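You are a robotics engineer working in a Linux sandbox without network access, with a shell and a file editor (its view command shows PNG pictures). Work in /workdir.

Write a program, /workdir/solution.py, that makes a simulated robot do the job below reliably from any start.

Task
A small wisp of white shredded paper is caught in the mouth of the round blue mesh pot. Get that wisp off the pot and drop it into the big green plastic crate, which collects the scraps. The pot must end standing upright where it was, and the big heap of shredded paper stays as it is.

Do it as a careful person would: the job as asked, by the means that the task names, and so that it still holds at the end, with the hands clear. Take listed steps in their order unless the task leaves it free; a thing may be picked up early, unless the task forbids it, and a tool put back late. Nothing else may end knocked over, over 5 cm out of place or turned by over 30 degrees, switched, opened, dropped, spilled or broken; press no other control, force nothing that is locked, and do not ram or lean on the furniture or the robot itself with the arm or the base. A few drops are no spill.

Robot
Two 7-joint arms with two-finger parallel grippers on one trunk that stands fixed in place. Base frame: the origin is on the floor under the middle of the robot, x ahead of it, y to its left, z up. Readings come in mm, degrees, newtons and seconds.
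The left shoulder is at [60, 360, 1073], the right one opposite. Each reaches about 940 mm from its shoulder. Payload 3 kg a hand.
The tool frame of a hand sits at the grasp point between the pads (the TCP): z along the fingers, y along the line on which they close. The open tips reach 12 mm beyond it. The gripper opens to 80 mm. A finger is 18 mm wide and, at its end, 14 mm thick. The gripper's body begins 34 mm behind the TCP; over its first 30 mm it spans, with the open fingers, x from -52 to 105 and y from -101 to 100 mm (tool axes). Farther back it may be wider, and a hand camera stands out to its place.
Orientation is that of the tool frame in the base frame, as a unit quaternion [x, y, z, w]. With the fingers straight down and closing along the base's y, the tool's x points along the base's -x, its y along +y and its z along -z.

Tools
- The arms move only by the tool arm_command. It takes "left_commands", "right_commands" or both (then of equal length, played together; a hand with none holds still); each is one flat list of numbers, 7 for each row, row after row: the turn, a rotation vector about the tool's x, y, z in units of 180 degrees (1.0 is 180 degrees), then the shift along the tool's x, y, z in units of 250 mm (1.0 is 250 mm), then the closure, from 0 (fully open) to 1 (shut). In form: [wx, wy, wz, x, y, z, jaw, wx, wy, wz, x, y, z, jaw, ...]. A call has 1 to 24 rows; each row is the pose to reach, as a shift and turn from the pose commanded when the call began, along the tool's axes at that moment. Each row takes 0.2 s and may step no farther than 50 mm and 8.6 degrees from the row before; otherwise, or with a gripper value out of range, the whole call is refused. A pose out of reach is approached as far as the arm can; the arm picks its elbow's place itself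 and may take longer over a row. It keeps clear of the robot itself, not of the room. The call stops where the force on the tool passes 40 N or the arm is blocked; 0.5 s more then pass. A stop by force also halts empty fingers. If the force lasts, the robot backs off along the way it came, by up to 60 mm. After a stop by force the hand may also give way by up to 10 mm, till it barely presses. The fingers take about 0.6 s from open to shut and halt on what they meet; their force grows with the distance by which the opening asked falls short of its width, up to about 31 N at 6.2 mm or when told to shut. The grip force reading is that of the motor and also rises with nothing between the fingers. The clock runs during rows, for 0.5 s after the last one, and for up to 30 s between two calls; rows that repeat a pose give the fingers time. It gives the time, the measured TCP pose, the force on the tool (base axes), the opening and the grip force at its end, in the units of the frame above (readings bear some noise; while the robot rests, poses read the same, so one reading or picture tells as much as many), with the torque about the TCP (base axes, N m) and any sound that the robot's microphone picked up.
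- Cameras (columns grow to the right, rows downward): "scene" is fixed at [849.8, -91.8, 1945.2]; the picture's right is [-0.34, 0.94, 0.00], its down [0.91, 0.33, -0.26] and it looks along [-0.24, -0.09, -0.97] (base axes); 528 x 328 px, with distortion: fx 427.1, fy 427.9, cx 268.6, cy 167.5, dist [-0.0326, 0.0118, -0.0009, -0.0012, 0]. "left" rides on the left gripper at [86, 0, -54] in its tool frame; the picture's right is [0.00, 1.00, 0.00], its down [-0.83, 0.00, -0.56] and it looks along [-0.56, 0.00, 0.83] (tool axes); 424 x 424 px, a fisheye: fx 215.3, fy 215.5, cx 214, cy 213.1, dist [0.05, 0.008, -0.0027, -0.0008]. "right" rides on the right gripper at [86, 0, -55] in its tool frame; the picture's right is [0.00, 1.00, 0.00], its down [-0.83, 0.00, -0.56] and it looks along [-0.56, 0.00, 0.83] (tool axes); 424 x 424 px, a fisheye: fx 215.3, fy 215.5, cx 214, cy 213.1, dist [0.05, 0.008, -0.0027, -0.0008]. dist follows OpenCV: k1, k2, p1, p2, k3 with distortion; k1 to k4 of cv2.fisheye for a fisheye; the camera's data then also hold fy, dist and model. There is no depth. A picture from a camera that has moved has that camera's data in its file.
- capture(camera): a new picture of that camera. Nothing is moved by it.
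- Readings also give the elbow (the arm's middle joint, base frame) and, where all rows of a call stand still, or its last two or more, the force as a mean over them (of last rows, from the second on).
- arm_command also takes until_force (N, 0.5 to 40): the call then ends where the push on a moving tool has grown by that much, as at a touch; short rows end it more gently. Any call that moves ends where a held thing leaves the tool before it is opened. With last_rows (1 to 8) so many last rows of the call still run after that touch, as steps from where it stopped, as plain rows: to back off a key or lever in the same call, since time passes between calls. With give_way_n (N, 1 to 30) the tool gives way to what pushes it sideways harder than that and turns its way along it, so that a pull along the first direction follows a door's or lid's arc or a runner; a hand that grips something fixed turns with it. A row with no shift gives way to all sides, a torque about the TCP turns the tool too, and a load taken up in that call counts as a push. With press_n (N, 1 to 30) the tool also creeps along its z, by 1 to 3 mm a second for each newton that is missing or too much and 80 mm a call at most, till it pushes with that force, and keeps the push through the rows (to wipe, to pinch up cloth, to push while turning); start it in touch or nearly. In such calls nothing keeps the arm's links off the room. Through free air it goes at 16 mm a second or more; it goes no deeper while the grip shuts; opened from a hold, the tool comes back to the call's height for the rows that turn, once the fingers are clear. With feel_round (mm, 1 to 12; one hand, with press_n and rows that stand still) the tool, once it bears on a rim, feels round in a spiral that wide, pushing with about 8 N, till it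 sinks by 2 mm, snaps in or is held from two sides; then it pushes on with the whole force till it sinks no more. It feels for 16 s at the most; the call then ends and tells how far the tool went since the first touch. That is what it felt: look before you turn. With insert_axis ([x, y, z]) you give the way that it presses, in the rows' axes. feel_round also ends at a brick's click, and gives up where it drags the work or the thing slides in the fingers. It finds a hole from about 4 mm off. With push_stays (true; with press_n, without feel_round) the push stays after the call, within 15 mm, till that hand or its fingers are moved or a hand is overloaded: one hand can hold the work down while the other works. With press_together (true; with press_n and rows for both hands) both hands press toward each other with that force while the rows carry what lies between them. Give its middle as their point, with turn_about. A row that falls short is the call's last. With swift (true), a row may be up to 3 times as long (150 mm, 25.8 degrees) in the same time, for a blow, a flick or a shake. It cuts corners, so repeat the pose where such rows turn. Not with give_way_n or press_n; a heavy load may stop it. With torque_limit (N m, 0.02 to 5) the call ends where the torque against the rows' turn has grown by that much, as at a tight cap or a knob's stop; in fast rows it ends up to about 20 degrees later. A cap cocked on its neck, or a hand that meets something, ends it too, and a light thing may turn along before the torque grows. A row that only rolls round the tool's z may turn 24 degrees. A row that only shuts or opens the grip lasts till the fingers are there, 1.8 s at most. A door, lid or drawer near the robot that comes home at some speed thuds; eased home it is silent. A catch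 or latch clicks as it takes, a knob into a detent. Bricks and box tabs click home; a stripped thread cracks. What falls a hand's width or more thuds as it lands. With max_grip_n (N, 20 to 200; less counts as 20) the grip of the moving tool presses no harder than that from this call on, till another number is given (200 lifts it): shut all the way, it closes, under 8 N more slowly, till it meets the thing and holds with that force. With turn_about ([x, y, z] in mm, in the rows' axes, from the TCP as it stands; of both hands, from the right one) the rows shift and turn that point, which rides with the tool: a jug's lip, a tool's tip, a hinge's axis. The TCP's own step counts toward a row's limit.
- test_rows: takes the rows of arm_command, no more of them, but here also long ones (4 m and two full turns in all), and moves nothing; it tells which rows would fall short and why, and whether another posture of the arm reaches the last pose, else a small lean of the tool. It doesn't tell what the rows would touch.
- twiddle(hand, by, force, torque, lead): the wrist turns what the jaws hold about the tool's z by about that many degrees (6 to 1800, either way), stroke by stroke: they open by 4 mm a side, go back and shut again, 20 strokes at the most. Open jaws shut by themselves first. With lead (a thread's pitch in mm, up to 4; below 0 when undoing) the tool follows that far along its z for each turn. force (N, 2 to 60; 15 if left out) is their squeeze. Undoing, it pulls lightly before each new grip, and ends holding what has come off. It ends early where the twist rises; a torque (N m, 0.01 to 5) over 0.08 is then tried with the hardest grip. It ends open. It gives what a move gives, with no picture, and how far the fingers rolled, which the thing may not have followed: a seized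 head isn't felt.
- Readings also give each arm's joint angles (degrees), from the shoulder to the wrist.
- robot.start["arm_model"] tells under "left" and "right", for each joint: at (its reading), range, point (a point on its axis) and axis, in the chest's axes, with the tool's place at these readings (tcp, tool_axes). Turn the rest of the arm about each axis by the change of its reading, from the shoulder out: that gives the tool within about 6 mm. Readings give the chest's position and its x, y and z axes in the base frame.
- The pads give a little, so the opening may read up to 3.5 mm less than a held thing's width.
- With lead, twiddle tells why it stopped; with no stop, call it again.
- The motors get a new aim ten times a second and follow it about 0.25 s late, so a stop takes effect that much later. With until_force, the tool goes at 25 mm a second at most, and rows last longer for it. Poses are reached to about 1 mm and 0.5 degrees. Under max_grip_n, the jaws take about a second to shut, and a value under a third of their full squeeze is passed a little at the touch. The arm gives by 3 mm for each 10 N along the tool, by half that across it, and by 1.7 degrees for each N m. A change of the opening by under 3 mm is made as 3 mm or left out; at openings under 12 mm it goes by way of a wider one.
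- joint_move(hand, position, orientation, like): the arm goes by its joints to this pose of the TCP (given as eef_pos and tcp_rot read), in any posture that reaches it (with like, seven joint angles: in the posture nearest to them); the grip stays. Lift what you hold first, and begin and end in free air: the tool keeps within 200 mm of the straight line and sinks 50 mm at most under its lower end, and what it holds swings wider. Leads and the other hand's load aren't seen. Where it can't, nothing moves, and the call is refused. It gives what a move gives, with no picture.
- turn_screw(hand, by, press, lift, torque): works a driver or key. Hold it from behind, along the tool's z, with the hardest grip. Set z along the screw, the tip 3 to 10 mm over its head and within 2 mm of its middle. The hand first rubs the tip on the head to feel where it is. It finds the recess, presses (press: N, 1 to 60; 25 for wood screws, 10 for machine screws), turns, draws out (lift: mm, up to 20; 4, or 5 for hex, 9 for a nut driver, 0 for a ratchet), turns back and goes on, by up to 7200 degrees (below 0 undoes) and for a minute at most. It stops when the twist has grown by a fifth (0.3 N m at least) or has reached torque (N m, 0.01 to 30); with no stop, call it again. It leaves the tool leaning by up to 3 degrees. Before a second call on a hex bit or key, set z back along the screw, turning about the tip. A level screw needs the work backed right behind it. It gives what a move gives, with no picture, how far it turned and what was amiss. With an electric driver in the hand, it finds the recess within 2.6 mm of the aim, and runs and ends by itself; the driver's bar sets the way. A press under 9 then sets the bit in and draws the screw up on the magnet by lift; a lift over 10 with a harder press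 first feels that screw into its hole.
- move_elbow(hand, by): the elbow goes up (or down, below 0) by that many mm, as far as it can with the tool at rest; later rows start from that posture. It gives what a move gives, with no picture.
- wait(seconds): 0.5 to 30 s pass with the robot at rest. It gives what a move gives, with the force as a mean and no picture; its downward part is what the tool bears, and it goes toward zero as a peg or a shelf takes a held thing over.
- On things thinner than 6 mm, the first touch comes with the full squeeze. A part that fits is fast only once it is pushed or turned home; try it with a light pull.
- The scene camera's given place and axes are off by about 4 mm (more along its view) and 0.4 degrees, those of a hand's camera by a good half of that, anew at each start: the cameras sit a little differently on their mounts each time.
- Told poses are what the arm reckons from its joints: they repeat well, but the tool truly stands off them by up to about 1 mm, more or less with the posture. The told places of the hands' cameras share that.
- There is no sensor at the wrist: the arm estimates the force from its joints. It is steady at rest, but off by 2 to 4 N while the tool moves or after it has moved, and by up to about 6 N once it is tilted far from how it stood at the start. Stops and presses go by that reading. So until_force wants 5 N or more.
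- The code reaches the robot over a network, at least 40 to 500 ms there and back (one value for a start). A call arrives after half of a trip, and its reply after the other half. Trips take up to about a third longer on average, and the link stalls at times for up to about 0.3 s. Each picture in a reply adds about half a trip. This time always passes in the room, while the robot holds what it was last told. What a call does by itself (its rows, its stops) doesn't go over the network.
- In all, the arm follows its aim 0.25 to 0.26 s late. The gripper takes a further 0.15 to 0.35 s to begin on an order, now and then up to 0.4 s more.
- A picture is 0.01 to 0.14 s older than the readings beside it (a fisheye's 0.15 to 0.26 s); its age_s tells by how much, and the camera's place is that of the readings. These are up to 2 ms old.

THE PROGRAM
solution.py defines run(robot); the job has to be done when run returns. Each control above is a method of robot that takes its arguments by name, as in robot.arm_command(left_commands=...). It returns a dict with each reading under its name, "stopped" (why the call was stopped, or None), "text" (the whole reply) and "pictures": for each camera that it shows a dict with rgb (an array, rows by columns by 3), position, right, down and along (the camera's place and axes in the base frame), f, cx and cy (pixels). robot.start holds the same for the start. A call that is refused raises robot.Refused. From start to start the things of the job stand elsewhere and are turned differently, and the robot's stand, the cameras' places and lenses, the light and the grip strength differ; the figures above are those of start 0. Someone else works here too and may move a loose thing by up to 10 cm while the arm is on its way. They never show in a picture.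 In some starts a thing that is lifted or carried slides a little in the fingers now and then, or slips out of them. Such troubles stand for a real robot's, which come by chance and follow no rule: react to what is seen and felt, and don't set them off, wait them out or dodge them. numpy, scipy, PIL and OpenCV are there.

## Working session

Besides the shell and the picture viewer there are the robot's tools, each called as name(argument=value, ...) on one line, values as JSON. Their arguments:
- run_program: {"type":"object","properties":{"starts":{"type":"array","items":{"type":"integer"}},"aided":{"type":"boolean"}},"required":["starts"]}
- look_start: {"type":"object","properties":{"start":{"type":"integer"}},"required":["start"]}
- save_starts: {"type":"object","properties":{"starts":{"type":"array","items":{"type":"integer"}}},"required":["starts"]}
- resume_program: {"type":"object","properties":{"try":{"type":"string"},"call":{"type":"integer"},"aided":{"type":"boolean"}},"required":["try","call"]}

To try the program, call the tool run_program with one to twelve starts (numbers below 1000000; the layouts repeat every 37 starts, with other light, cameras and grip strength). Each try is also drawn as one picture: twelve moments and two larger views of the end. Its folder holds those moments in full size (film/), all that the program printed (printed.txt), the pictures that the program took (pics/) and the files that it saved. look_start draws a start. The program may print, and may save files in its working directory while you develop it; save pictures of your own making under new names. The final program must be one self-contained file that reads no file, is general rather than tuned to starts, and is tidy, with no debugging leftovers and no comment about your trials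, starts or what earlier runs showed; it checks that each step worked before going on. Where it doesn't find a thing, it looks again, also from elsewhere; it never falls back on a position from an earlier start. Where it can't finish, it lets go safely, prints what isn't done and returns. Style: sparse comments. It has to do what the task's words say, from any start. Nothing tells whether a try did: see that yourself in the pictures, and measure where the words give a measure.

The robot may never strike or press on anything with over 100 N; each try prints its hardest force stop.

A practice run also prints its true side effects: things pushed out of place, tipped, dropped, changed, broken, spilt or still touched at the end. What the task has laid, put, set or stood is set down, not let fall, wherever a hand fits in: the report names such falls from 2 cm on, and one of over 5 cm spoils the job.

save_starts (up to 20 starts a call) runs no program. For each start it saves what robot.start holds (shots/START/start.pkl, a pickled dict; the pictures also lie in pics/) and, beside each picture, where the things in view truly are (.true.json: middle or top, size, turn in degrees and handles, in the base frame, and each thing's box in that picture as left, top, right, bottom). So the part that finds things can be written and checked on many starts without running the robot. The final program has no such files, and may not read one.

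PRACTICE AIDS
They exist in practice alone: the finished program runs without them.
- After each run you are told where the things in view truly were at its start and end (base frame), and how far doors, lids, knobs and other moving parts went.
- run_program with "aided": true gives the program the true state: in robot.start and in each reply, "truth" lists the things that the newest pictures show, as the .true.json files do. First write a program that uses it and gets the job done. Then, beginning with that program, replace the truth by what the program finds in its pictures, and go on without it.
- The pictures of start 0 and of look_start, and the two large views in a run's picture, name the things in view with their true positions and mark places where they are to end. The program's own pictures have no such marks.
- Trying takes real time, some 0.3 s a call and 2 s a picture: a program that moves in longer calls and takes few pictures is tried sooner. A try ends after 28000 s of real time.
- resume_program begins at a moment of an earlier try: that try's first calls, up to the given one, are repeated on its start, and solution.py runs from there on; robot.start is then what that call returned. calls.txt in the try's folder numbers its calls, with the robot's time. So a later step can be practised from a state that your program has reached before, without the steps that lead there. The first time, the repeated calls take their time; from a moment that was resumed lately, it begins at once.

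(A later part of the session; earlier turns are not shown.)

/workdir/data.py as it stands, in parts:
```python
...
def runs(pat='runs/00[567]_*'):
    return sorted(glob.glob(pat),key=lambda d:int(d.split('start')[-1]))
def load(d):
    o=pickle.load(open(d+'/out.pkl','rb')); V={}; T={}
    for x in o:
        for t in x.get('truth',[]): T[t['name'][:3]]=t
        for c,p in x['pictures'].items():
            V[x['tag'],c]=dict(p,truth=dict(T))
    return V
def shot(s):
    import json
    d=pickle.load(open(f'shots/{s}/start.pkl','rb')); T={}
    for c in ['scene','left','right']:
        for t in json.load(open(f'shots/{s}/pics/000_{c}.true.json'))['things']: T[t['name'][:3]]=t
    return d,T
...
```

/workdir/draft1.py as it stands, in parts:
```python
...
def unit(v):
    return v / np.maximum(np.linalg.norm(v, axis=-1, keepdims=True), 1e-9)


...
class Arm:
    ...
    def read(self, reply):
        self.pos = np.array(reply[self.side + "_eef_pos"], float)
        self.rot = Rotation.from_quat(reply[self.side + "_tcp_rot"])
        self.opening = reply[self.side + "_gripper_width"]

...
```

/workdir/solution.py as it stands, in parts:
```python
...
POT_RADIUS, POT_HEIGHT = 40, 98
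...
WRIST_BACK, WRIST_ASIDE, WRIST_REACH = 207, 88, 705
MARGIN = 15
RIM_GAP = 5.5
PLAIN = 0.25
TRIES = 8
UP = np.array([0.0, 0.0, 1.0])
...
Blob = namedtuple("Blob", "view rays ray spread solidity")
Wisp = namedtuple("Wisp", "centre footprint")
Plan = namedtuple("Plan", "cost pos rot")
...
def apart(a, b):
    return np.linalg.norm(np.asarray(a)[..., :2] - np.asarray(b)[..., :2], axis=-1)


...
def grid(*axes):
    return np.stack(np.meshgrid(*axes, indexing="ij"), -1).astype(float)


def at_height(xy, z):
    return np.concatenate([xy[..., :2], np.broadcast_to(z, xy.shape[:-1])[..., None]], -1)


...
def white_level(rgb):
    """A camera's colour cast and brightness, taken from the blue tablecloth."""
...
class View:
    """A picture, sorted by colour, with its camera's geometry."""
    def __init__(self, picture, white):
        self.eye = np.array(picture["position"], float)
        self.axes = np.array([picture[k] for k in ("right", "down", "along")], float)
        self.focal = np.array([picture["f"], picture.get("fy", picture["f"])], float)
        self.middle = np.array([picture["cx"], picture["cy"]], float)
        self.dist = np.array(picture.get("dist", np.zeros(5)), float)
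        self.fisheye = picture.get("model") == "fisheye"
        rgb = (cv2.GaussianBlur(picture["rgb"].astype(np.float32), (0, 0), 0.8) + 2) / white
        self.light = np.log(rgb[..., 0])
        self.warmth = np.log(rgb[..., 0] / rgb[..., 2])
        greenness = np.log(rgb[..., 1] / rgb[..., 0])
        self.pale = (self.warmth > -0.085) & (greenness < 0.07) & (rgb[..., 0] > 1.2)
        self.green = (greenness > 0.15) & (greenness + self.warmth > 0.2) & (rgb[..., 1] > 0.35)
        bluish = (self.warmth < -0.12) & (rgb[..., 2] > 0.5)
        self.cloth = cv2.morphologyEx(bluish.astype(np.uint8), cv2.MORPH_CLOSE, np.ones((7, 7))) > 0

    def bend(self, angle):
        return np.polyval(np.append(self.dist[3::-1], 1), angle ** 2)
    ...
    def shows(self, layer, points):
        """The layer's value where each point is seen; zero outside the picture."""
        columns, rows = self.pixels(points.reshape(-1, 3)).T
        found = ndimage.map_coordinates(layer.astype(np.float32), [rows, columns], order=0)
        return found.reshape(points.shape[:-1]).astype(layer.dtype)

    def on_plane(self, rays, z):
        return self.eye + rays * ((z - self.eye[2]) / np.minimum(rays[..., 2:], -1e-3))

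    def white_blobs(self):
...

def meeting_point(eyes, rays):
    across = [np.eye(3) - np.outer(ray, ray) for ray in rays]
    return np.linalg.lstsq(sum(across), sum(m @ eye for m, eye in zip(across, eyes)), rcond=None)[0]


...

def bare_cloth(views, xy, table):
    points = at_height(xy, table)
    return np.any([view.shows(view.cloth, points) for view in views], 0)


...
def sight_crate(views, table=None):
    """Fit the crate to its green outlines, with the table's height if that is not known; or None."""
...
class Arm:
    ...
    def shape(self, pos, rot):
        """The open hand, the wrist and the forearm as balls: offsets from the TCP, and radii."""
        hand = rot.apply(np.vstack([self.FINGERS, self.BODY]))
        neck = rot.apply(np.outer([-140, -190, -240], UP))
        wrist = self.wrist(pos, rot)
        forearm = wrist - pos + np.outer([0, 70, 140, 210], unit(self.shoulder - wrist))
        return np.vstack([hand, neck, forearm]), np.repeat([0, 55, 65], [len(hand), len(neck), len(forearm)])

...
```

View /workdir/v/a.png

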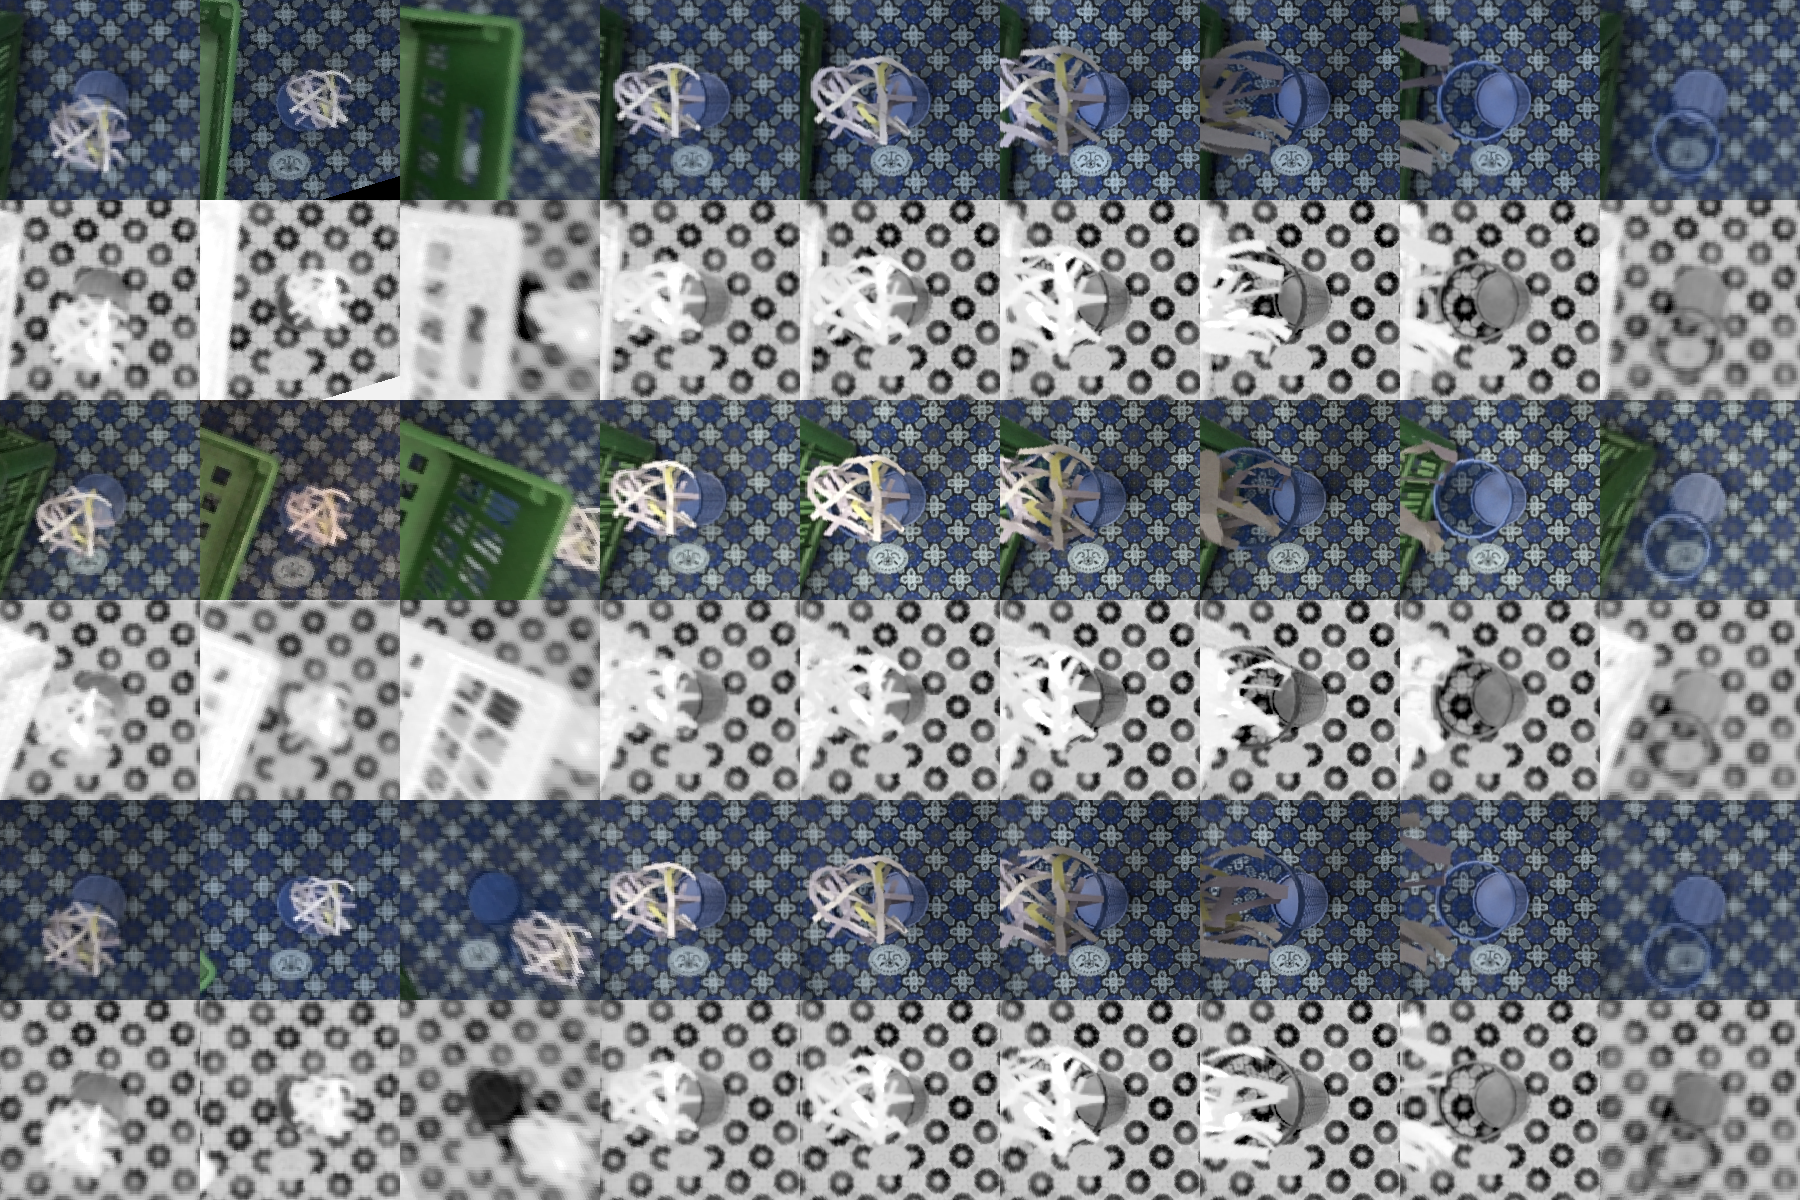

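```bash
cd /workdir && cat > t9.py <<'EOF'
import time,sys,pickle,os
from data import load,runs,shot
import numpy as np, solution as S, cv2
from scipy import ndimage
from solution import *
np.set_printoptions(precision=2,suppress=True,linewidth=220)
def pot_score(views, near, table, radius, pct=70, dw=0.11, neg=2.5, ringw=0.3):
    step=2
    reach = max(radius + POT_RADIUS + 16, 120)
    offsets = grid(*[np.arange(-reach, reach + 1, step)] * 2)
    points = at_height(near[:2] + offsets, table + 4)
    r = apart(grid(*[np.arange(-54, 55, step)] * 2), [0, 0])
    disc = (r < POT_RADIUS - 1); disc=(disc/disc.sum()).astype(np.float32)
    ring = (r>43)&(r<54); ring=(ring/ring.sum()).astype(np.float32)
    score = np.zeros(offsets.shape[:2])
    for view in views:
        clear = view.shows(~ndimage.binary_dilation(view.pale | view.green, iterations=2)&(view.warmth<-0.05), points)
        if clear.mean()<0.15: continue
        warmth=view.shows(view.warmth,points)
        blue = warmth < np.percentile(warmth[clear],pct)-dw
        e=(clear*np.where(blue,1,-neg)).astype(np.float32)
        s=cv2.filter2D(e,-1,disc,borderType=cv2.BORDER_CONSTANT)
        g=cv2.filter2D((clear*np.where(blue,-1,0.5)).astype(np.float32),-1,ring,borderType=cv2.BORDER_CONSTANT)
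        score+=np.where(s>0,s+ringw*g,0.3*s)
    score[apart(offsets, [0, 0]) > radius] = -9
    best = np.unravel_index(score.argmax(), score.shape)
    return points[best][:2], score[best]
if __name__=='__main__':
  D=[]
  for d in runs():
    V=load(d); W={c:S.white_level(V['start',c]['rgb']) for c in('scene','left','right')}
    D.append(({k:S.View(p,W[k[1]]) for k,p in V.items()},V['top','left']['truth']))
  for kw in (dict(),dict(dw=0.08),dict(pct=80,dw=0.11),dict(ringw=0),dict(ringw=0.7)):
    print(kw)
    for k in [('start','left'),('start','scene'),('start','right'),('hi','left'),('top','left'),('mid','left'),('low','left'),('at','left'),('shut','left'),('lift','left'),('up','left'),('up','scene'),('over','scene'),('end','left'),('end','scene'),('end','right')]:
        A=[];N=[]
        for v,T in D:
            if k not in v: continue
            c=np.array(T['pen']['centre'])
            p,s=pot_score([v[k]],c,760,130,**kw); A.append([*(p-c[:2]),s])
            N.append(pot_score([v[k]],c+[-20,200,0],760,90,**kw)[1])
        if not A: continue
        A=np.array(A); ok=np.hypot(A[:,0],A[:,1])<20
        print(f'{k[0]:6s}{k[1]:6s}',ok.sum(),len(A),'mean',A[ok].mean(0),'sd',A[ok].std(0),'minok %.2f'%A[ok,2].min() if ok.any() else '','maxbad %.2f'%A[~ok,2].max() if (~ok).any() else '','neg %.2f'%max(N))
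EOF
python t9.py 2>&1 | grep -v Warn
```

```text
  print(f'{k[0]:6s}{k[1]:6s}',ok.sum(),len(A),'mean',A[ok].mean(0),'sd',A[ok].std(0),'minok %.2f'%A[ok,2].min() if ok.any() else '','maxbad %.2f'%A[~ok,2].max() if (~ok).any() else '','neg %.2f'%max(N))
  ret = um.true_divide(
  ret = _var(a, axis=axis, dtype=dtype, out=out, ddof=ddof,
  arrmean = um.true_divide(arrmean, div, out=arrmean,
  ret = um.true_divide(
{}
start left   10 36 mean [-11.2    1.2    0.55] sd [6.21 3.71 0.25] minok 0.15 maxbad 0.64 neg -0.11
start scene  6 36 mean [-5.67 -6.67  0.32] sd [8.2  7.8  0.23] minok -0.04 maxbad 0.75 neg 0.09
start right  23 36 mean [-6.35 -7.83  0.81] sd [2.26 4.79 0.01] minok 0.80 maxbad 0.89 neg 0.22
hi    left   36 36 mean [0.5  5.   0.53] sd [1.72 2.33 0.08] minok 0.35  neg -0.01
top   left   11 36 mean [-8.91 11.09  0.2 ] sd [2.61 2.31 0.04] minok 0.12 maxbad 0.25 neg 0.04
mid   left   36 36 mean [-1.11  4.33  0.42] sd [2.18 2.69 0.08] minok 0.19  neg 0.08
low   left   36 36 mean [0.78 2.89 0.73] sd [1.9  2.38 0.04] minok 0.57  neg 0.08
at    left   36 36 mean [0.61 2.72 0.85] sd [1.81 2.59 0.02] minok 0.81  neg 0.07
shut  left   35 36 mean [0.06 3.14 0.76] sd [1.62 2.5  0.07] minok 0.63 maxbad 0.59 neg 0.07
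lift  left   36 36 mean [-0.44  1.89  0.87] sd [1.83 2.94 0.04] minok 0.75  neg 0.08
up    left   36 36 mean [-1.    1.89  0.85] sd [1.8  2.26 0.  ] minok 0.84  neg 0.09
up    scene  22 36 mean [-0.91 -4.27  0.74] sd [7.53 4.56 0.17] minok 0.25 maxbad 0.83 neg 0.17
over  scene  27 36 mean [-0.89 -0.96  0.82] sd [5.67 7.55 0.02] minok 0.80 maxbad 0.88 neg 0.09
end   left   9 36 mean [ 0.22 -6.22  0.8 ] sd [7.08 4.16 0.16] minok 0.34 maxbad 0.88 neg -0.10
end   scene  29 36 mean [-1.1  -0.9   0.82] sd [6.36 7.48 0.02] minok 0.80 maxbad 0.88 neg 0.10
end   right  10 36 mean [-5.  -9.6  0.8] sd [6.21 5.71 0.1 ] minok 0.49 maxbad 0.87 neg 0.74
{'dw': 0.08}
start left   12 36 mean [-11.5   -0.67   0.63] sd [4.97 3.86 0.21] minok 0.28 maxbad 0.67 neg -0.06
start scene  4 36 mean [-6.   -9.5   0.44] sd [7.48 3.57 0.17] minok 0.31 maxbad 0.78 neg 0.10
start right  17 36 mean [-5.76 -7.76  0.81] sd [4.05 5.4  0.01] minok 0.79 maxbad 0.90 neg 0.24
hi    left   36 36 mean [0.06 6.28 0.59] sd [1.97 2.41 0.07] minok 0.44  neg -0.00
top   left   14 36 mean [-9.   11.29  0.21] sd [2.24 2.22 0.04] minok 0.09 maxbad 0.26 neg 0.06
mid   left   36 36 mean [-1.5   5.22  0.49] sd [2.07 2.59 0.08] minok 0.25  neg 0.09
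low   left   36 36 mean [1.28 3.11 0.75] sd [1.77 2.42 0.04] minok 0.58  neg 0.08
at    left   36 36 mean [0.33 3.5  0.85] sd [1.67 2.37 0.01] minok 0.82  neg 0.05
shut  left   34 36 mean [-0.06  3.94  0.77] sd [1.57 2.35 0.06] minok 0.65 maxbad 0.66 neg 0.05
lift  left   36 36 mean [-0.06  2.39  0.87] sd [1.91 2.94 0.03] minok 0.78  neg 0.08
up    left   36 36 mean [-0.78  3.22  0.84] sd [1.84 2.27 0.  ] minok 0.83  neg 0.09
up    scene  20 36 mean [-1.2  -3.5   0.74] sd [8.01 4.93 0.17] minok 0.26 maxbad 0.88 neg 0.19
over  scene  24 36 mean [-2.83 -2.92  0.81] sd [6.73 7.42 0.02] minok 0.80 maxbad 0.87 neg 0.09
end   left   19 36 mean [-6.11 -4.21  0.82] sd [4.47 3.37 0.09] minok 0.48 maxbad 0.86 neg -0.06
end   scene  27 36 mean [-1.41 -1.78  0.81] sd [7.48 6.85 0.02] minok 0.79 maxbad 0.87 neg 0.11
end   right  5 36 mean [ 0.   -7.2   0.76] sd [10.12  5.74  0.14] minok 0.49 maxbad 0.86 neg 0.85
{'pct': 80, 'dw': 0.11}
start left   12 36 mean [-11.5   -1.     0.64] sd [4.7  3.79 0.21] minok 0.30 maxbad 0.68 neg -0.05
start scene  5 36 mean [ -4.4  -10.8    0.47] sd [7.31 4.49 0.17] minok 0.31 maxbad 0.79 neg 0.10
start right  13 36 mean [-5.69 -8.15  0.8 ] sd [4.21 6.05 0.01] minok 0.79 maxbad 0.90 neg 0.28
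hi    left   36 36 mean [0.28 5.94 0.58] sd [1.89 2.38 0.07] minok 0.42  neg -0.01
top   left   12 36 mean [-8.83 10.83  0.21] sd [2.23 1.91 0.04] minok 0.14 maxbad 0.26 neg 0.06
mid   left   36 36 mean [-1.39  5.06  0.47] sd [2.05 2.56 0.08] minok 0.22  neg 0.08
low   left   36 36 mean [1.22 3.   0.75] sd [1.9  2.29 0.04] minok 0.57  neg 0.08
at    left   36 36 mean [0.44 3.39 0.85] sd [1.64 2.35 0.01] minok 0.82  neg 0.06
shut  left   34 36 mean [0.06 3.71 0.77] sd [1.57 2.18 0.06] minok 0.65 maxbad 0.66 neg 0.05
lift  left   36 36 mean [-0.22  2.22  0.87] sd [1.69 2.9  0.03] minok 0.78  neg 0.08
up    left   36 36 mean [-0.83  3.    0.84] sd [1.79 2.13 0.  ] minok 0.83  neg 0.09
up    scene  18 36 mean [-0.89 -3.78  0.73] sd [9.02 5.73 0.17] minok 0.26 maxbad 0.89 neg 0.19
over  scene  25 36 mean [-2.72 -2.4   0.81] sd [6.99 6.97 0.01] minok 0.80 maxbad 0.87 neg 0.09
end   left   22 36 mean [-6.64 -4.27  0.83] sd [4.11 3.15 0.06] minok 0.57 maxbad 0.83 neg -0.05
end   scene  23 36 mean [-3.3  -2.35  0.81] sd [6.77 7.24 0.02] minok 0.79 maxbad 0.87 neg 0.11
end   right  5 36 mean [ 3.2  -8.8   0.76] sd [9.26 6.65 0.14] minok 0.49 maxbad 0.85 neg 0.87
{'ringw': 0}
start left   10 36 mean [-9.6   0.6   0.67] sd [5.28 3.23 0.21] minok 0.40 maxbad 0.71 neg -0.11
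start scene  7 36 mean [-4.86 -4.57  0.35] sd [7.62 8.12 0.26] minok -0.04 maxbad 0.82 neg 0.07
start right  29 36 mean [-5.72 -5.72  0.95] sd [3.59 6.14 0.18] minok 0.24 maxbad 0.99 neg 0.23
hi    left   36 36 mean [0.67 5.28 0.57] sd [1.83 2.41 0.08] minok 0.37  neg -0.01
top   left   20 36 mean [-10.8  11.2   0.2] sd [3.25 2.79 0.06] minok 0.08 maxbad 0.27 neg 0.04
mid   left   36 36 mean [-0.72  4.28  0.46] sd [2.06 2.71 0.08] minok 0.22  neg 0.05
low   left   36 36 mean [0.06 3.67 0.78] sd [1.97 2.47 0.04] minok 0.62  neg 0.04
at    left   36 36 mean [0.56 2.61 0.98] sd [1.98 2.9  0.02] minok 0.94  neg 0.04
shut  left   36 36 mean [0.17 3.78 0.84] sd [1.59 2.48 0.07] minok 0.68  neg 0.04
lift  left   36 36 mean [-1.11  1.06  0.97] sd [2.92 4.63 0.04] minok 0.86  neg 0.04
up    left   36 36 mean [-4.89 -5.94  1.  ] sd [2.23 2.38 0.  ] minok 1.00  neg 0.06
up    scene  18 36 mean [-1.   -2.89  0.82] sd [6.71 5.78 0.22] minok 0.25 maxbad 1.00 neg 0.15
over  scene  20 36 mean [-4.3  2.8  1. ] sd [5.7  8.49 0.  ] minok 1.00 maxbad 1.00 neg 0.07
end   left   13 36 mean [ 1.54 -5.69  0.95] sd [6.13 2.58 0.13] minok 0.50 maxbad 0.99 neg -0.10
end   scene  23 36 mean [-5.13  3.91  1.  ] sd [6.4  8.22 0.  ] minok 1.00 maxbad 1.00 neg 0.07
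end   right  18 36 mean [-5.78 -7.    0.97] sd [4.8  6.33 0.12] minok 0.49 maxbad 1.00 neg 0.84
{'ringw': 0.7}
start left   9 36 mean [-11.56   0.     0.47] sd [5.87 3.77 0.21] minok 0.14 maxbad 0.55 neg -0.11
start scene  5 36 mean [-5.6  -6.4   0.33] sd [9.67 8.71 0.25] minok -0.04 maxbad 0.66 neg 0.13
start right  14 36 mean [-6.14 -7.71  0.59] sd [2.56 5.28 0.04] minok 0.55 maxbad 0.82 neg 0.22
hi    left   36 36 mean [0.11 4.67 0.48] sd [1.82 2.45 0.08] minok 0.32  neg -0.01
top   left   0 36 mean [nan nan nan] sd [nan nan nan]  maxbad 0.25 neg 0.09
mid   left   36 36 mean [-1.78  4.33  0.38] sd [1.87 2.69 0.08] minok 0.15  neg 0.13
low   left   36 36 mean [1.5  2.   0.68] sd [1.72 2.67 0.04] minok 0.52  neg 0.13
at    left   36 36 mean [0.39 2.39 0.69] sd [1.75 2.05 0.02] minok 0.65  neg 0.12
shut  left   34 36 mean [0.18 2.29 0.66] sd [1.71 2.75 0.07] minok 0.51 maxbad 0.57 neg 0.11
lift  left   36 36 mean [-0.39  1.56  0.74] sd [1.87 2.75 0.05] minok 0.61  neg 0.13
up    left   36 36 mean [-1.06  1.89  0.66] sd [1.86 2.26 0.01] minok 0.64  neg 0.13
up    scene  19 36 mean [-3.16 -2.53  0.59] sd [8.06 5.5  0.13] minok 0.25 maxbad 0.76 neg 0.20
over  scene  23 36 mean [-2.   -3.83  0.59] sd [7.2  5.92 0.04] minok 0.55 maxbad 0.73 neg 0.14
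end   left   11 36 mean [-3.27 -5.09  0.63] sd [7.25 4.29 0.13] minok 0.25 maxbad 0.75 neg -0.10
end   scene  26 36 mean [-1.38 -2.54  0.6 ] sd [6.81 7.12 0.04] minok 0.54 maxbad 0.72 neg 0.15
end   right  7 36 mean [ -4.57 -11.71   0.62] sd [7.15 5.39 0.06] minok 0.49 maxbad 0.72 neg 0.62
```

```bash
cd /workdir && python - <<'EOF'
s=open('t9.py').read()
s=s.replace("""    r = apart(grid(*[np.arange(-54, 55, step)] * 2), [0, 0])""","""    K=grid(*[np.arange(-54, 55, step)] * 2); r = apart(K, [0, 0])""")
s=s.replace("""    ring = (r>43)&(r<54); ring=(ring/ring.sum()).astype(np.float32)
""","")
s=s.replace("""        e=(clear*""","""        ring = (r>42)&(r<54)&(K@unit(view.eye[:2]-near[:2])>side); ring=(ring/ring.sum()).astype(np.float32)
        e=(clear*""").replace("ringw=0.3)","ringw=0.3,side=0)")
s=s.replace("(dict(),dict(dw=0.08),dict(pct=80,dw=0.11),dict(ringw=0),dict(ringw=0.7))","(dict(),dict(ringw=0.6,side=15),dict(ringw=0.5,dw=0.14),dict(ringw=0.5,dw=0.17,pct=75))")
open('t9.py','w').write(s)
EOF
python t9.py 2>/dev/null
```

```text
{}
start left   8 36 mean [-11.75  -0.25   0.6 ] sd [4.94 3.93 0.25] minok 0.10 maxbad 0.64 neg -0.11
start scene  6 36 mean [-6.33 -7.67  0.33] sd [8.67 8.52 0.24] minok -0.04 maxbad 0.77 neg 0.11
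start right  30 36 mean [-6.73 -8.67  0.82] sd [3.24 6.27 0.2 ] minok 0.16 maxbad 0.91 neg 0.25
hi    left   36 36 mean [0.89 4.5  0.54] sd [1.85 2.28 0.08] minok 0.35  neg -0.01
top   left   2 36 mean [-6.   11.    0.18] sd [0.   3.   0.02] minok 0.16 maxbad 0.30 neg 0.07
mid   left   36 36 mean [-0.5   3.89  0.44] sd [1.85 2.71 0.08] minok 0.20  neg 0.11
low   left   36 36 mean [0.5  3.11 0.77] sd [1.79 2.33 0.04] minok 0.59  neg 0.11
at    left   36 36 mean [0.72 2.5  0.97] sd [1.77 2.23 0.02] minok 0.92  neg 0.10
shut  left   36 36 mean [0.56 3.28 0.83] sd [1.74 2.17 0.07] minok 0.67  neg 0.10
lift  left   36 36 mean [0.11 2.78 0.96] sd [1.82 2.55 0.04] minok 0.83  neg 0.11
up    left   36 36 mean [-0.33  2.94  0.98] sd [1.91 2.56 0.01] minok 0.96  neg 0.11
up    scene  24 36 mean [-0.83 -5.83  0.77] sd [7.14 4.9  0.18] minok 0.25 maxbad 0.74 neg 0.15
over  scene  34 36 mean [-1.24 -3.47  0.9 ] sd [6.12 5.41 0.02] minok 0.85 maxbad 0.90 neg 0.12
end   left   15 36 mean [ 0.13 -6.13  0.86] sd [6.55 2.47 0.13] minok 0.42 maxbad 0.89 neg -0.10
end   scene  35 36 mean [-1.37 -3.66  0.9 ] sd [6.48 4.98 0.02] minok 0.86 maxbad 0.90 neg 0.11
end   right  15 36 mean [ -5.07 -10.67   0.89] sd [4.78 5.59 0.11] minok 0.49 maxbad 0.96 neg 0.73
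{'ringw': 0.6, 'side': 15}
start left   4 36 mean [-10.    -6.     0.68] sd [3.74 4.9  0.16] minok 0.43 maxbad 0.60 neg -0.11
start scene  3 36 mean [-14.    -3.33   0.22] sd [1.63 8.06 0.19] minok -0.04 maxbad 0.71 neg 0.20
start right  25 36 mean [ -8.08 -11.44   0.86] sd [2.97 4.54 0.13] minok 0.23 maxbad 0.92 neg 0.27
hi    left   33 36 mean [0.48 4.12 0.53] sd [1.64 2.25 0.07] minok 0.37 maxbad 0.47 neg -0.01
top   left   0 36 mean [nan nan nan] sd [nan nan nan]  maxbad 0.42 neg 0.16
mid   left   34 36 mean [-0.94  4.    0.45] sd [1.55 2.57 0.07] minok 0.30 maxbad 0.34 neg 0.20
low   left   36 36 mean [-0.06  2.94  0.77] sd [1.79 2.28 0.05] minok 0.60  neg 0.22
at    left   36 36 mean [0.5  2.67 0.96] sd [1.85 2.16 0.02] minok 0.92  neg 0.18
shut  left   36 36 mean [0.28 2.94 0.83] sd [1.64 2.13 0.08] minok 0.68  neg 0.18
lift  left   36 36 mean [-0.44  2.72  0.97] sd [1.71 2.22 0.04] minok 0.84  neg 0.22
up    left   36 36 mean [-1.06  3.33  0.98] sd [1.73 2.31 0.01] minok 0.95  neg 0.22
up    scene  20 36 mean [-3.3  -6.1   0.72] sd [7.98 5.67 0.15] minok 0.29 maxbad 0.76 neg 0.19
over  scene  30 36 mean [-2.27 -4.73  0.83] sd [6.34 6.19 0.09] minok 0.67 maxbad 0.90 neg 0.21
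end   left   15 36 mean [ -6.13 -11.87   0.77] sd [3.46 4.35 0.11] minok 0.42 maxbad 0.83 neg -0.10
end   scene  32 36 mean [-2.88 -4.5   0.83] sd [6.67 5.7  0.09] minok 0.69 maxbad 0.90 neg 0.21
end   right  12 36 mean [ -5.33 -10.5    0.89] sd [5.37 5.61 0.13] minok 0.49 maxbad 1.05 neg 0.60
{'ringw': 0.5, 'dw': 0.14}
start left   7 36 mean [-12.    -1.71   0.53] sd [5.01 3.92 0.27] minok -0.00 maxbad 0.57 neg -0.14
start scene  5 36 mean [-7.2  -6.8   0.29] sd [9.   9.09 0.22] minok -0.04 maxbad 0.69 neg 0.16
start right  28 36 mean [ -6.36 -10.29   0.83] sd [2.14 4.95 0.13] minok 0.19 maxbad 0.86 neg 0.21
hi    left   36 36 mean [1.39 3.33 0.46] sd [1.99 2.54 0.09] minok 0.25  neg -0.02
top   left   0 36 mean [nan nan nan] sd [nan nan nan]  maxbad 0.30 neg 0.04
mid   left   36 36 mean [-0.33  3.06  0.36] sd [1.86 2.43 0.09] minok 0.14  neg 0.16
low   left   36 36 mean [0.39 2.39 0.72] sd [1.69 2.35 0.06] minok 0.56  neg 0.16
at    left   36 36 mean [1.33 1.67 0.95] sd [1.83 2.13 0.02] minok 0.90  neg 0.15
shut  left   36 36 mean [1.   2.22 0.8 ] sd [1.8  2.39 0.08] minok 0.65  neg 0.15
lift  left   36 36 mean [0.39 2.06 0.94] sd [1.62 2.28 0.05] minok 0.80  neg 0.16
up    left   36 36 mean [-0.28  1.94  0.97] sd [1.89 2.47 0.02] minok 0.93  neg 0.16
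up    scene  23 36 mean [-0.61 -6.7   0.72] sd [6.96 5.94 0.19] minok 0.23 maxbad 0.83 neg 0.14
over  scene  35 36 mean [-1.26 -4.29  0.86] sd [6.09 6.03 0.03] minok 0.79 maxbad 0.83 neg 0.16
end   left   8 36 mean [-1.5  -9.    0.79] sd [5.45 4.47 0.14] minok 0.51 maxbad 0.78 neg -0.14
end   scene  36 36 mean [-1.83 -4.06  0.86] sd [6.57 5.61 0.03] minok 0.80  neg 0.17
end   right  15 36 mean [ -5.07 -10.93   0.85] sd [4.31 5.74 0.19] minok 0.30 maxbad 0.99 neg 0.44
{'ringw': 0.5, 'dw': 0.17, 'pct': 75}
start left   5 36 mean [-10.4   -0.8    0.58] sd [6.25 4.12 0.17] minok 0.42 maxbad 0.53 neg -0.16
start scene  5 36 mean [-5.6  -4.4   0.27] sd [ 8.89 10.38  0.23] minok -0.05 maxbad 0.67 neg 0.17
start right  29 36 mean [ -6.41 -10.21   0.82] sd [2.19 4.79 0.17] minok 0.17 maxbad 0.86 neg 0.17
hi    left   36 36 mean [1.72 2.56 0.41] sd [2.01 2.19 0.1 ] minok 0.18  neg -0.02
top   left   2 36 mean [-8. 14. -0.] sd [0. 0. 0.] minok -0.00 maxbad 0.30 neg 0.04
mid   left   36 36 mean [-0.11  2.22  0.31] sd [1.82 2.39 0.1 ] minok 0.07  neg 0.15
low   left   36 36 mean [0.61 1.89 0.67] sd [1.62 2.26 0.08] minok 0.47  neg 0.16
at    left   36 36 mean [1.39 0.94 0.93] sd [1.99 2.13 0.04] minok 0.85  neg 0.16
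shut  left   36 36 mean [1.   2.17 0.78] sd [1.97 2.37 0.09] minok 0.62  neg 0.15
lift  left   36 36 mean [0.39 1.44 0.93] sd [1.62 2.39 0.06] minok 0.76  neg 0.16
up    left   36 36 mean [-0.06  1.11  0.97] sd [1.86 2.77 0.03] minok 0.87  neg 0.16
up    scene  22 36 mean [-0.55 -6.45  0.74] sd [6.18 5.25 0.17] minok 0.32 maxbad 0.83 neg 0.14
over  scene  36 36 mean [-1.56 -3.89  0.86] sd [6.4  6.04 0.03] minok 0.80  neg 0.18
end   left   5 36 mean [ 0.4  -5.6   0.77] sd [4.08 1.5  0.22] minok 0.35 maxbad 0.84 neg -0.15
end   scene  36 36 mean [-1.61 -4.    0.86] sd [6.16 5.64 0.03] minok 0.81  neg 0.16
end   right  15 36 mean [ -4.93 -10.93   0.9 ] sd [3.71 5.79 0.13] minok 0.44 maxbad 0.99 neg 0.32
```

save_starts(starts=[5000,5001,5002,5003,5004,5005,5006,5007,5008,5009,5010,5011,5012,5013,5014,5015,5016,5017,5018,5019])

```text
shots/5000: start.pkl, pics/000_scene.true.json, pics/000_right.true.json, pics/000_left.true.json
shots/5001: start.pkl, pics/000_scene.true.json, pics/000_right.true.json, pics/000_left.true.json
shots/5002: start.pkl, pics/000_scene.true.json, pics/000_right.true.json, pics/000_left.true.json
shots/5003: start.pkl, pics/000_scene.true.json, pics/000_right.true.json, pics/000_left.true.json
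shots/5004: start.pkl, pics/000_scene.true.json, pics/000_right.true.json, pics/000_left.true.json
shots/5005: start.pkl, pics/000_scene.true.json, pics/000_right.true.json, pics/000_left.true.json
shots/5006: start.pkl, pics/000_scene.true.json, pics/000_right.true.json, pics/000_left.true.json
shots/5007: start.pkl, pics/000_scene.true.json, pics/000_right.true.json, pics/000_left.true.json
shots/5008: start.pkl, pics/000_scene.true.json, pics/000_right.true.json, pics/000_left.true.json
shots/5009: start.pkl, pics/000_scene.true.json, pics/000_right.true.json, pics/000_left.true.json
shots/5010: start.pkl, pics/000_scene.true.json, pics/000_right.true.json, pics/000_left.true.json
shots/5011: start.pkl, pics/000_scene.true.json, pics/000_right.true.json, pics/000_left.true.json
shots/5012: start.pkl, pics/000_scene.true.json, pics/000_right.true.json, pics/000_left.true.json
shots/5013: start.pkl, pics/000_scene.true.json, pics/000_right.true.json, pics/000_left.true.json
shots/5014: start.pkl, pics/000_scene.true.json, pics/000_right.true.json, pics/000_left.true.json
shots/5015: start.pkl, pics/000_scene.true.json, pics/000_right.true.json, pics/000_left.true.json
shots/5016: start.pkl, pics/000_scene.true.json, pics/000_right.true.json, pics/000_left.true.json
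shots/5017: start.pkl, pics/000_scene.true.json, pics/000_right.true.json, pics/000_left.true.json
shots/5018: start.pkl, pics/000_scene.true.json, pics/000_right.true.json, pics/000_left.true.json
shots/5019: start.pkl, pics/000_scene.true.json, pics/000_right.true.json, pics/000_left.true.json
```

save_starts(starts=[5020,5021,5022,5023,5024,5025,5026,5027,5028,5029,5030,5031,5032,5033,5034,5035,5036,5037,5038,5039])

```text
shots/5020: start.pkl, pics/000_scene.true.json, pics/000_right.true.json, pics/000_left.true.json
shots/5021: start.pkl, pics/000_scene.true.json, pics/000_right.true.json, pics/000_left.true.json
shots/5022: start.pkl, pics/000_scene.true.json, pics/000_right.true.json, pics/000_left.true.json
shots/5023: start.pkl, pics/000_scene.true.json, pics/000_right.true.json, pics/000_left.true.json
shots/5024: start.pkl, pics/000_scene.true.json, pics/000_right.true.json, pics/000_left.true.json
shots/5025: start.pkl, pics/000_scene.true.json, pics/000_right.true.json, pics/000_left.true.json
shots/5026: start.pkl, pics/000_scene.true.json, pics/000_right.true.json, pics/000_left.true.json
shots/5027: start.pkl, pics/000_scene.true.json, pics/000_right.true.json, pics/000_left.true.json
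shots/5028: start.pkl, pics/000_scene.true.json, pics/000_right.true.json, pics/000_left.true.json
shots/5029: start.pkl, pics/000_scene.true.json, pics/000_right.true.json, pics/000_left.true.json
shots/5030: start.pkl, pics/000_scene.true.json, pics/000_right.true.json, pics/000_left.true.json
shots/5031: start.pkl, pics/000_scene.true.json, pics/000_right.true.json, pics/000_left.true.json
shots/5032: start.pkl, pics/000_scene.true.json, pics/000_right.true.json, pics/000_left.true.json
shots/5033: start.pkl, pics/000_scene.true.json, pics/000_right.true.json, pics/000_left.true.json
shots/5034: start.pkl, pics/000_scene.true.json, pics/000_right.true.json, pics/000_left.true.json
shots/5035: start.pkl, pics/000_scene.true.json, pics/000_right.true.json, pics/000_left.true.json
shots/5036: start.pkl, pics/000_scene.true.json, pics/000_right.true.json, pics/000_left.true.json
shots/5037: start.pkl, pics/000_scene.true.json, pics/000_right.true.json, pics/000_left.true.json
shots/5038: start.pkl, pics/000_scene.true.json, pics/000_right.true.json, pics/000_left.true.json
shots/5039: start.pkl, pics/000_scene.true.json, pics/000_right.true.json, pics/000_left.true.json
```

save_starts(starts=[5040,5041,5042,5043,5044,5045,5046,5047,5048,5049,5050,5051,5052,5053,5054,5055,5056,5057,5058,5059])

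```text
shots/5040: start.pkl, pics/000_scene.true.json, pics/000_right.true.json, pics/000_left.true.json
shots/5041: start.pkl, pics/000_scene.true.json, pics/000_right.true.json, pics/000_left.true.json
shots/5042: start.pkl, pics/000_scene.true.json, pics/000_right.true.json, pics/000_left.true.json
shots/5043: start.pkl, pics/000_scene.true.json, pics/000_right.true.json, pics/000_left.true.json
shots/5044: start.pkl, pics/000_scene.true.json, pics/000_right.true.json, pics/000_left.true.json
shots/5045: start.pkl, pics/000_scene.true.json, pics/000_right.true.json, pics/000_left.true.json
shots/5046: start.pkl, pics/000_scene.true.json, pics/000_right.true.json, pics/000_left.true.json
shots/5047: start.pkl, pics/000_scene.true.json, pics/000_right.true.json, pics/000_left.true.json
shots/5048: start.pkl, pics/000_scene.true.json, pics/000_right.true.json, pics/000_left.true.json
shots/5049: start.pkl, pics/000_scene.true.json, pics/000_right.true.json, pics/000_left.true.json
shots/5050: start.pkl, pics/000_scene.true.json, pics/000_right.true.json, pics/000_left.true.json
shots/5051: start.pkl, pics/000_scene.true.json, pics/000_right.true.json, pics/000_left.true.json
shots/5052: start.pkl, pics/000_scene.true.json, pics/000_right.true.json, pics/000_left.true.json
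shots/5053: start.pkl, pics/000_scene.true.json, pics/000_right.true.json, pics/000_left.true.json
shots/5054: start.pkl, pics/000_scene.true.json, pics/000_right.true.json, pics/000_left.true.json
shots/5055: start.pkl, pics/000_scene.true.json, pics/000_right.true.json, pics/000_left.true.json
shots/5056: start.pkl, pics/000_scene.true.json, pics/000_right.true.json, pics/000_left.true.json
shots/5057: start.pkl, pics/000_scene.true.json, pics/000_right.true.json, pics/000_left.true.json
shots/5058: start.pkl, pics/000_scene.true.json, pics/000_right.true.json, pics/000_left.true.json
shots/5059: start.pkl, pics/000_scene.true.json, pics/000_right.true.json, pics/000_left.true.json
```

```bash
cd /workdir && python - <<'EOF'
import re
s=open('solution.py').read()
def sub(a,b,new):
    global s
    i=s.index(a); j=s.index(b,i); s=s[:i]+new+s[j:]
def rep(a,b):
    global s
    assert s.count(a)==1,(a,s.count(a)); s=s.replace(a,b)
rep("MARGIN = 15\nRIM_GAP = 5.5\nPLAIN = 0.25\n","WISP_ON_POT, WISP_IN_CRATE, WISP_ON_TABLE = 108, 35, 20\nMARGIN = 18\nRIM_GAP = 5.5\n")
rep("        self.light = np.log(rgb[..., 0])\n","")
sub("def meeting_point","def bare_cloth",'''def meeting_point(blobs):
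    across = [np.eye(3) - np.outer(blob.ray, blob.ray) for blob in blobs]
    return np.linalg.lstsq(sum(across), sum(m @ blob.view.eye for m, blob in zip(across, blobs)), rcond=None)[0]


def could_be_wisp(blob, point):
    offset = point - blob.view.eye
    distance = offset @ blob.ray
    narrow, wide = blob.spread * distance
    return np.linalg.norm(offset - distance * blob.ray) < 10 + 0.01 * distance and 6.5 < narrow and 12 < wide < 32


def sight_wisps(views, heights=()):
    """White things of the wisp's size where two views agree, or where one puts them at a given height."""
    blobs = [blob for view in views for blob in view.white_blobs()]
    guesses = [(meeting_point([a, b]), [a, b]) for a, b in combinations(blobs, 2)
               if a.view is not b.view and a.ray @ b.ray < np.cos(np.radians(8))]
    guesses += [(blob.view.on_plane(blob.ray, z), [blob]) for z, blob in product(heights, blobs)]
    found = []
    for point, sources in guesses:
        if (all(could_be_wisp(blob, point) for blob in sources)
                and not any(view.shows(view.no_paper, point) for view in views)
                and all(np.linalg.norm(point - other.centre) > 30 for other in found)):
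            found.append(Sighting(point, [blob for blob in blobs if could_be_wisp(blob, point)]))
    return found


def sight_pot(view, near, table, radius):
    """The pot's bottom, a disc bluer than the cloth about it: (how sure that is, up to 1; its middle)."""
    step, reach = 2, max(radius + POT_RADIUS + 16, 120)
    offsets = grid(*[np.arange(-reach, reach + 1, step)] * 2)
    points = at_height(near[:2] + offsets, table + 4)
    clear = view.shows(~ndimage.binary_dilation(view.pale | view.green, iterations=2) & (view.warmth < -0.05), points)
    if clear.mean() < 0.15:
        return 0, near[:2]
    warmth = view.shows(view.warmth, points)
    blue = warmth < np.percentile(warmth[clear], 70) - 0.14

    def mean_over(shape, if_blue, if_not):
        votes = (clear * np.where(blue, if_blue, if_not)).astype(np.float32)
        return cv2.filter2D(votes, -1, (shape / shape.sum()).astype(np.float32), borderType=cv2.BORDER_CONSTANT)

    around = grid(*[np.arange(-POT_RADIUS - 14, POT_RADIUS + 15, step)] * 2)
    beyond = apart(around, [0, 0]) - POT_RADIUS
    # Only on the camera's side is the cloth beside the bottom not seen through the mesh.
    border = (abs(beyond - 8) < 6) & (around @ (view.eye[:2] - near[:2]) >= 0)
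    score = mean_over(beyond < -1, 1, -2.5) + 0.3 * mean_over(border, -1, 0.5)
    score[apart(offsets, [0, 0]) > radius] = -1
    best = np.unravel_index(score.argmax(), score.shape)
    return score[best], points[best][:2]


''')
rep('Wisp = namedtuple("Wisp"','Sighting = namedtuple("Sighting", "centre blobs")\nWisp = namedtuple("Wisp"')
rep("np.ones((7, 7))) > 0\n","np.ones((7, 7))) > 0\n        self.no_paper = self.cloth & (ndimage.distance_transform_edt(~self.pale) > 12)\n")
open('solution.py','w').write(s)
EOF
cat > t10.py <<'EOF'
import time,sys,glob
from data import load,runs,shot
import numpy as np, solution as S
np.set_printoptions(precision=2,suppress=True,linewidth=220)
A=[]
for s in sorted(int(d.split('/')[1]) for d in glob.glob('shots/*')):
    d,T=shot(s); vs=[S.View(d['pictures'][c],S.white_level(d['pictures'][c]['rgb'])) for c in('scene','left','right')]
    t0=time.time(); c=S.sight_crate(vs)
    if c is None: print(s,'NO CRATE'); continue
    t=T['del']; f=S.sight_wisps(vs,[c.table+S.WISP_ON_POT]); w=np.array(T['wis']['centre'])
    out=[]
    for x in f:
        if abs(x.centre[2]-c.table-S.WISP_ON_POT)<40:
            sc=[S.sight_pot(v,x.centre,c.table,24)[0] for v in vs]
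            out.append((np.linalg.norm(x.centre-w)<30,x.centre,len(x.blobs),np.array(sc),np.array([b.solidity for b in x.blobs])))
    g=[o for o in out if o[0]]
    A.append([*(c.centre-t['centre'][:2]),(c.yaw-t['yaw']+90)%180-90,c.table-760,*(g[0][1]-w if g else [np.nan]*3),g[0][3].max() if g else np.nan,time.time()-t0])
    if not g or g[0][3].max()<0.35 or g[0][2]<2: print(s,'weak',g)
    for o in out:
        if not o[0] and o[3].max()>0.15: print(s,'false',o[1:])
A=np.array(A); print(np.nanmean(A,0),np.nanstd(A,0),np.nanmin(A,0),np.nanmax(A,0),sep='\n')
EOF
python t10.py
```

```text
4 weak [(np.True_, array([674.78, 207.93, 876.22]), 3, array([ 0.17, -0.46,  0.29], dtype=float32), array([0.72, 0.77, 0.72]))]
7 false (array([1026.79, -299.68,  863.58]), 1, array([-0.14,  0.  ,  0.17]), array([1.04]))
17 weak [(np.True_, array([672.99, 167.45, 862.3 ]), 1, array([0.25, 0.55, 0.9 ], dtype=float32), array([0.73]))]
17 false (array([664.97, 157.44, 892.56]), 2, array([0.25, 0.55, 0.9 ], dtype=float32), array([0.73, 0.8 ]))
19 weak [(np.True_, array([628.02, 102.24, 875.03]), 3, array([0.22, 0.05, 0.19], dtype=float32), array([0.76, 0.83, 0.59]))]
20 weak [(np.True_, array([625.34, 156.65, 882.04]), 3, array([ 0.2 , -0.17,  0.19], dtype=float32), array([0.64, 0.72, 0.68]))]
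22 weak [(np.True_, array([676.1 , 201.49, 871.83]), 3, array([-0.09, -0.34,  0.25], dtype=float32), array([0.67, 0.75, 0.78]))]
25 weak [(np.True_, array([682.04, 161.78, 888.32]), 2, array([-0.15, -0.  ,  0.33], dtype=float32), array([0.79, 0.79])), (np.True_, array([695.79, 171.71, 862.19]), 1, array([-0.25, -0.16,  0.31], dtype=float32), array([0.79]))]
26 false (array([665.57, 157.59, 894.84]), 2, array([0.37, 0.19, 0.94], dtype=float32), array([0.91, 0.79]))
27 weak []
27 false (array([1243.88,  158.31,  863.2 ]), 1, array([ 0.  , -0.64,  0.74]), array([0.74]))
5002 false (array([1026.4 , -295.13,  866.9 ]), 1, array([-0.21,  0.03,  0.21], dtype=float32), array([1.04]))
5003 weak []
5003 false (array([1124.48, -439.86,  858.75]), 1, array([0.03, 0.03, 0.21], dtype=float32), array([0.93]))
5005 false (array([620.31, 158.07, 896.47]), 2, array([ 0.13, -0.19,  0.94], dtype=float32), array([0.74, 0.7 ]))
5014 weak [(np.True_, array([630.76, 107.01, 885.43]), 2, array([-0.37,  0.06,  0.2 ], dtype=float32), array([0.69, 0.76]))]
5015 weak [(np.True_, array([623.8 , 153.88, 878.01]), 2, array([-0.06, -0.09,  0.17], dtype=float32), array([0.76, 0.59]))]
5017 weak [(np.True_, array([678.22, 205.91, 869.37]), 2, array([0.14, 0.08, 0.1 ], dtype=float32), array([0.75, 0.7 ]))]
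5018 false (array([614.7 , 202.26, 900.08]), 2, array([0.64, 0.11, 0.91], dtype=float32), array([0.9 , 0.65]))
5020 weak [(np.True_, array([675.91, 155.08, 868.93]), 2, array([ 0.2 , -1.  ,  0.34], dtype=float32), array([0.68, 0.75]))]
5026 false (array([1164.09,  438.9 ,  864.85]), 1, array([0.82, 0.58, 0.  ]), array([0.48]))
5032 false (array([1205.55,  423.74,  858.03]), 1, array([0.52, 0.72, 0.  ]), array([0.76]))
5040 weak [(np.True_, array([676.32, 207.86, 867.42]), 2, array([ 0.01, -0.31,  0.31], dtype=float32), array([0.78, 0.64]))]
5041 false (array([1188.98,  411.96,  861.38]), 1, array([0.59, 0.65, 0.  ]), array([0.73]))
5051 weak [(np.True_, array([626.65, 103.31, 869.21]), 3, array([0.21, 0.19, 0.03], dtype=float32), array([0.7 , 0.79, 0.63]))]
5051 false (array([1146.89,  366.32,  863.73]), 1, array([0.  , 0.75, 0.  ]), array([0.77]))
5054 weak [(np.True_, array([680.13, 207.45, 875.15]), 2, array([0.19, 0.22, 0.19], dtype=float32), array([0.74, 0.71]))]
[ 0.13 -2.69 -0.21 -5.72 -2.65 -2.58  6.23  0.79  1.19]
[2.26 2.38 0.46 2.39 4.93 3.45 9.69 0.25 0.21]
[ -5.29  -8.11  -1.86 -11.56 -15.74 -11.07 -25.53   0.14   0.77]
[ 6.36  2.88  0.97  3.31 12.62  9.1  25.85  0.96  1.86]
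```

```bash
cd /workdir && cat > t11.py <<'EOF'
import sys,cv2
from data import load,runs,shot
import numpy as np, solution as S
np.set_printoptions(precision=2,suppress=True,linewidth=220)
rows=[]
for s in sys.argv[1:]:
    d,T=shot(s); a=[];b=[]; w=np.array(T['wis']['centre'])
    for c in('scene','left','right'):
        p=d['pictures'][c]; v=S.View(p,S.white_level(p['rgb'])); im=p['rgb'][...,::-1].copy()
        m=np.dstack([v.cloth*120,v.green*200,v.pale*0]).astype(np.uint8); m[v.pale]=255
        pad=lambda x:np.pad(x,((0,424-x.shape[0]),(0,0),(0,0)))
        a.append(pad(im)); b.append(pad(m))
        print(s,c,S.white_level(p['rgb']),v.shows(v.no_paper,w),[(np.round(np.linalg.norm(np.cross(w-v.eye,x.ray))),x.spread*np.linalg.norm(w-v.eye),round(x.solidity,2)) for x in v.white_blobs() if np.linalg.norm(np.cross(w-v.eye,x.ray))<60])
    rows+=[np.hstack(a),np.hstack(b)]
cv2.imwrite('v/a.png',np.vstack(rows))
EOF
python t11.py 27 5003
```

```text
27 scene [73.14 76.84 74.66] False [(np.float64(2.0), array([16.1 , 22.16]), 0.63)]
27 left [87.79 85.23 78.25] False [(np.float64(5.0), array([14.47, 18.67]), 0.76)]
27 right [81.45 73.51 61.05] True []
5003 scene [75.41 75.6  73.16] False [(np.float64(6.0), array([16.92, 21.02]), 0.71)]
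5003 left [82.26 82.52 78.65] False [(np.float64(8.0), array([15.98, 19.75]), 0.69)]
5003 right [86.   82.84 71.66] True []
```

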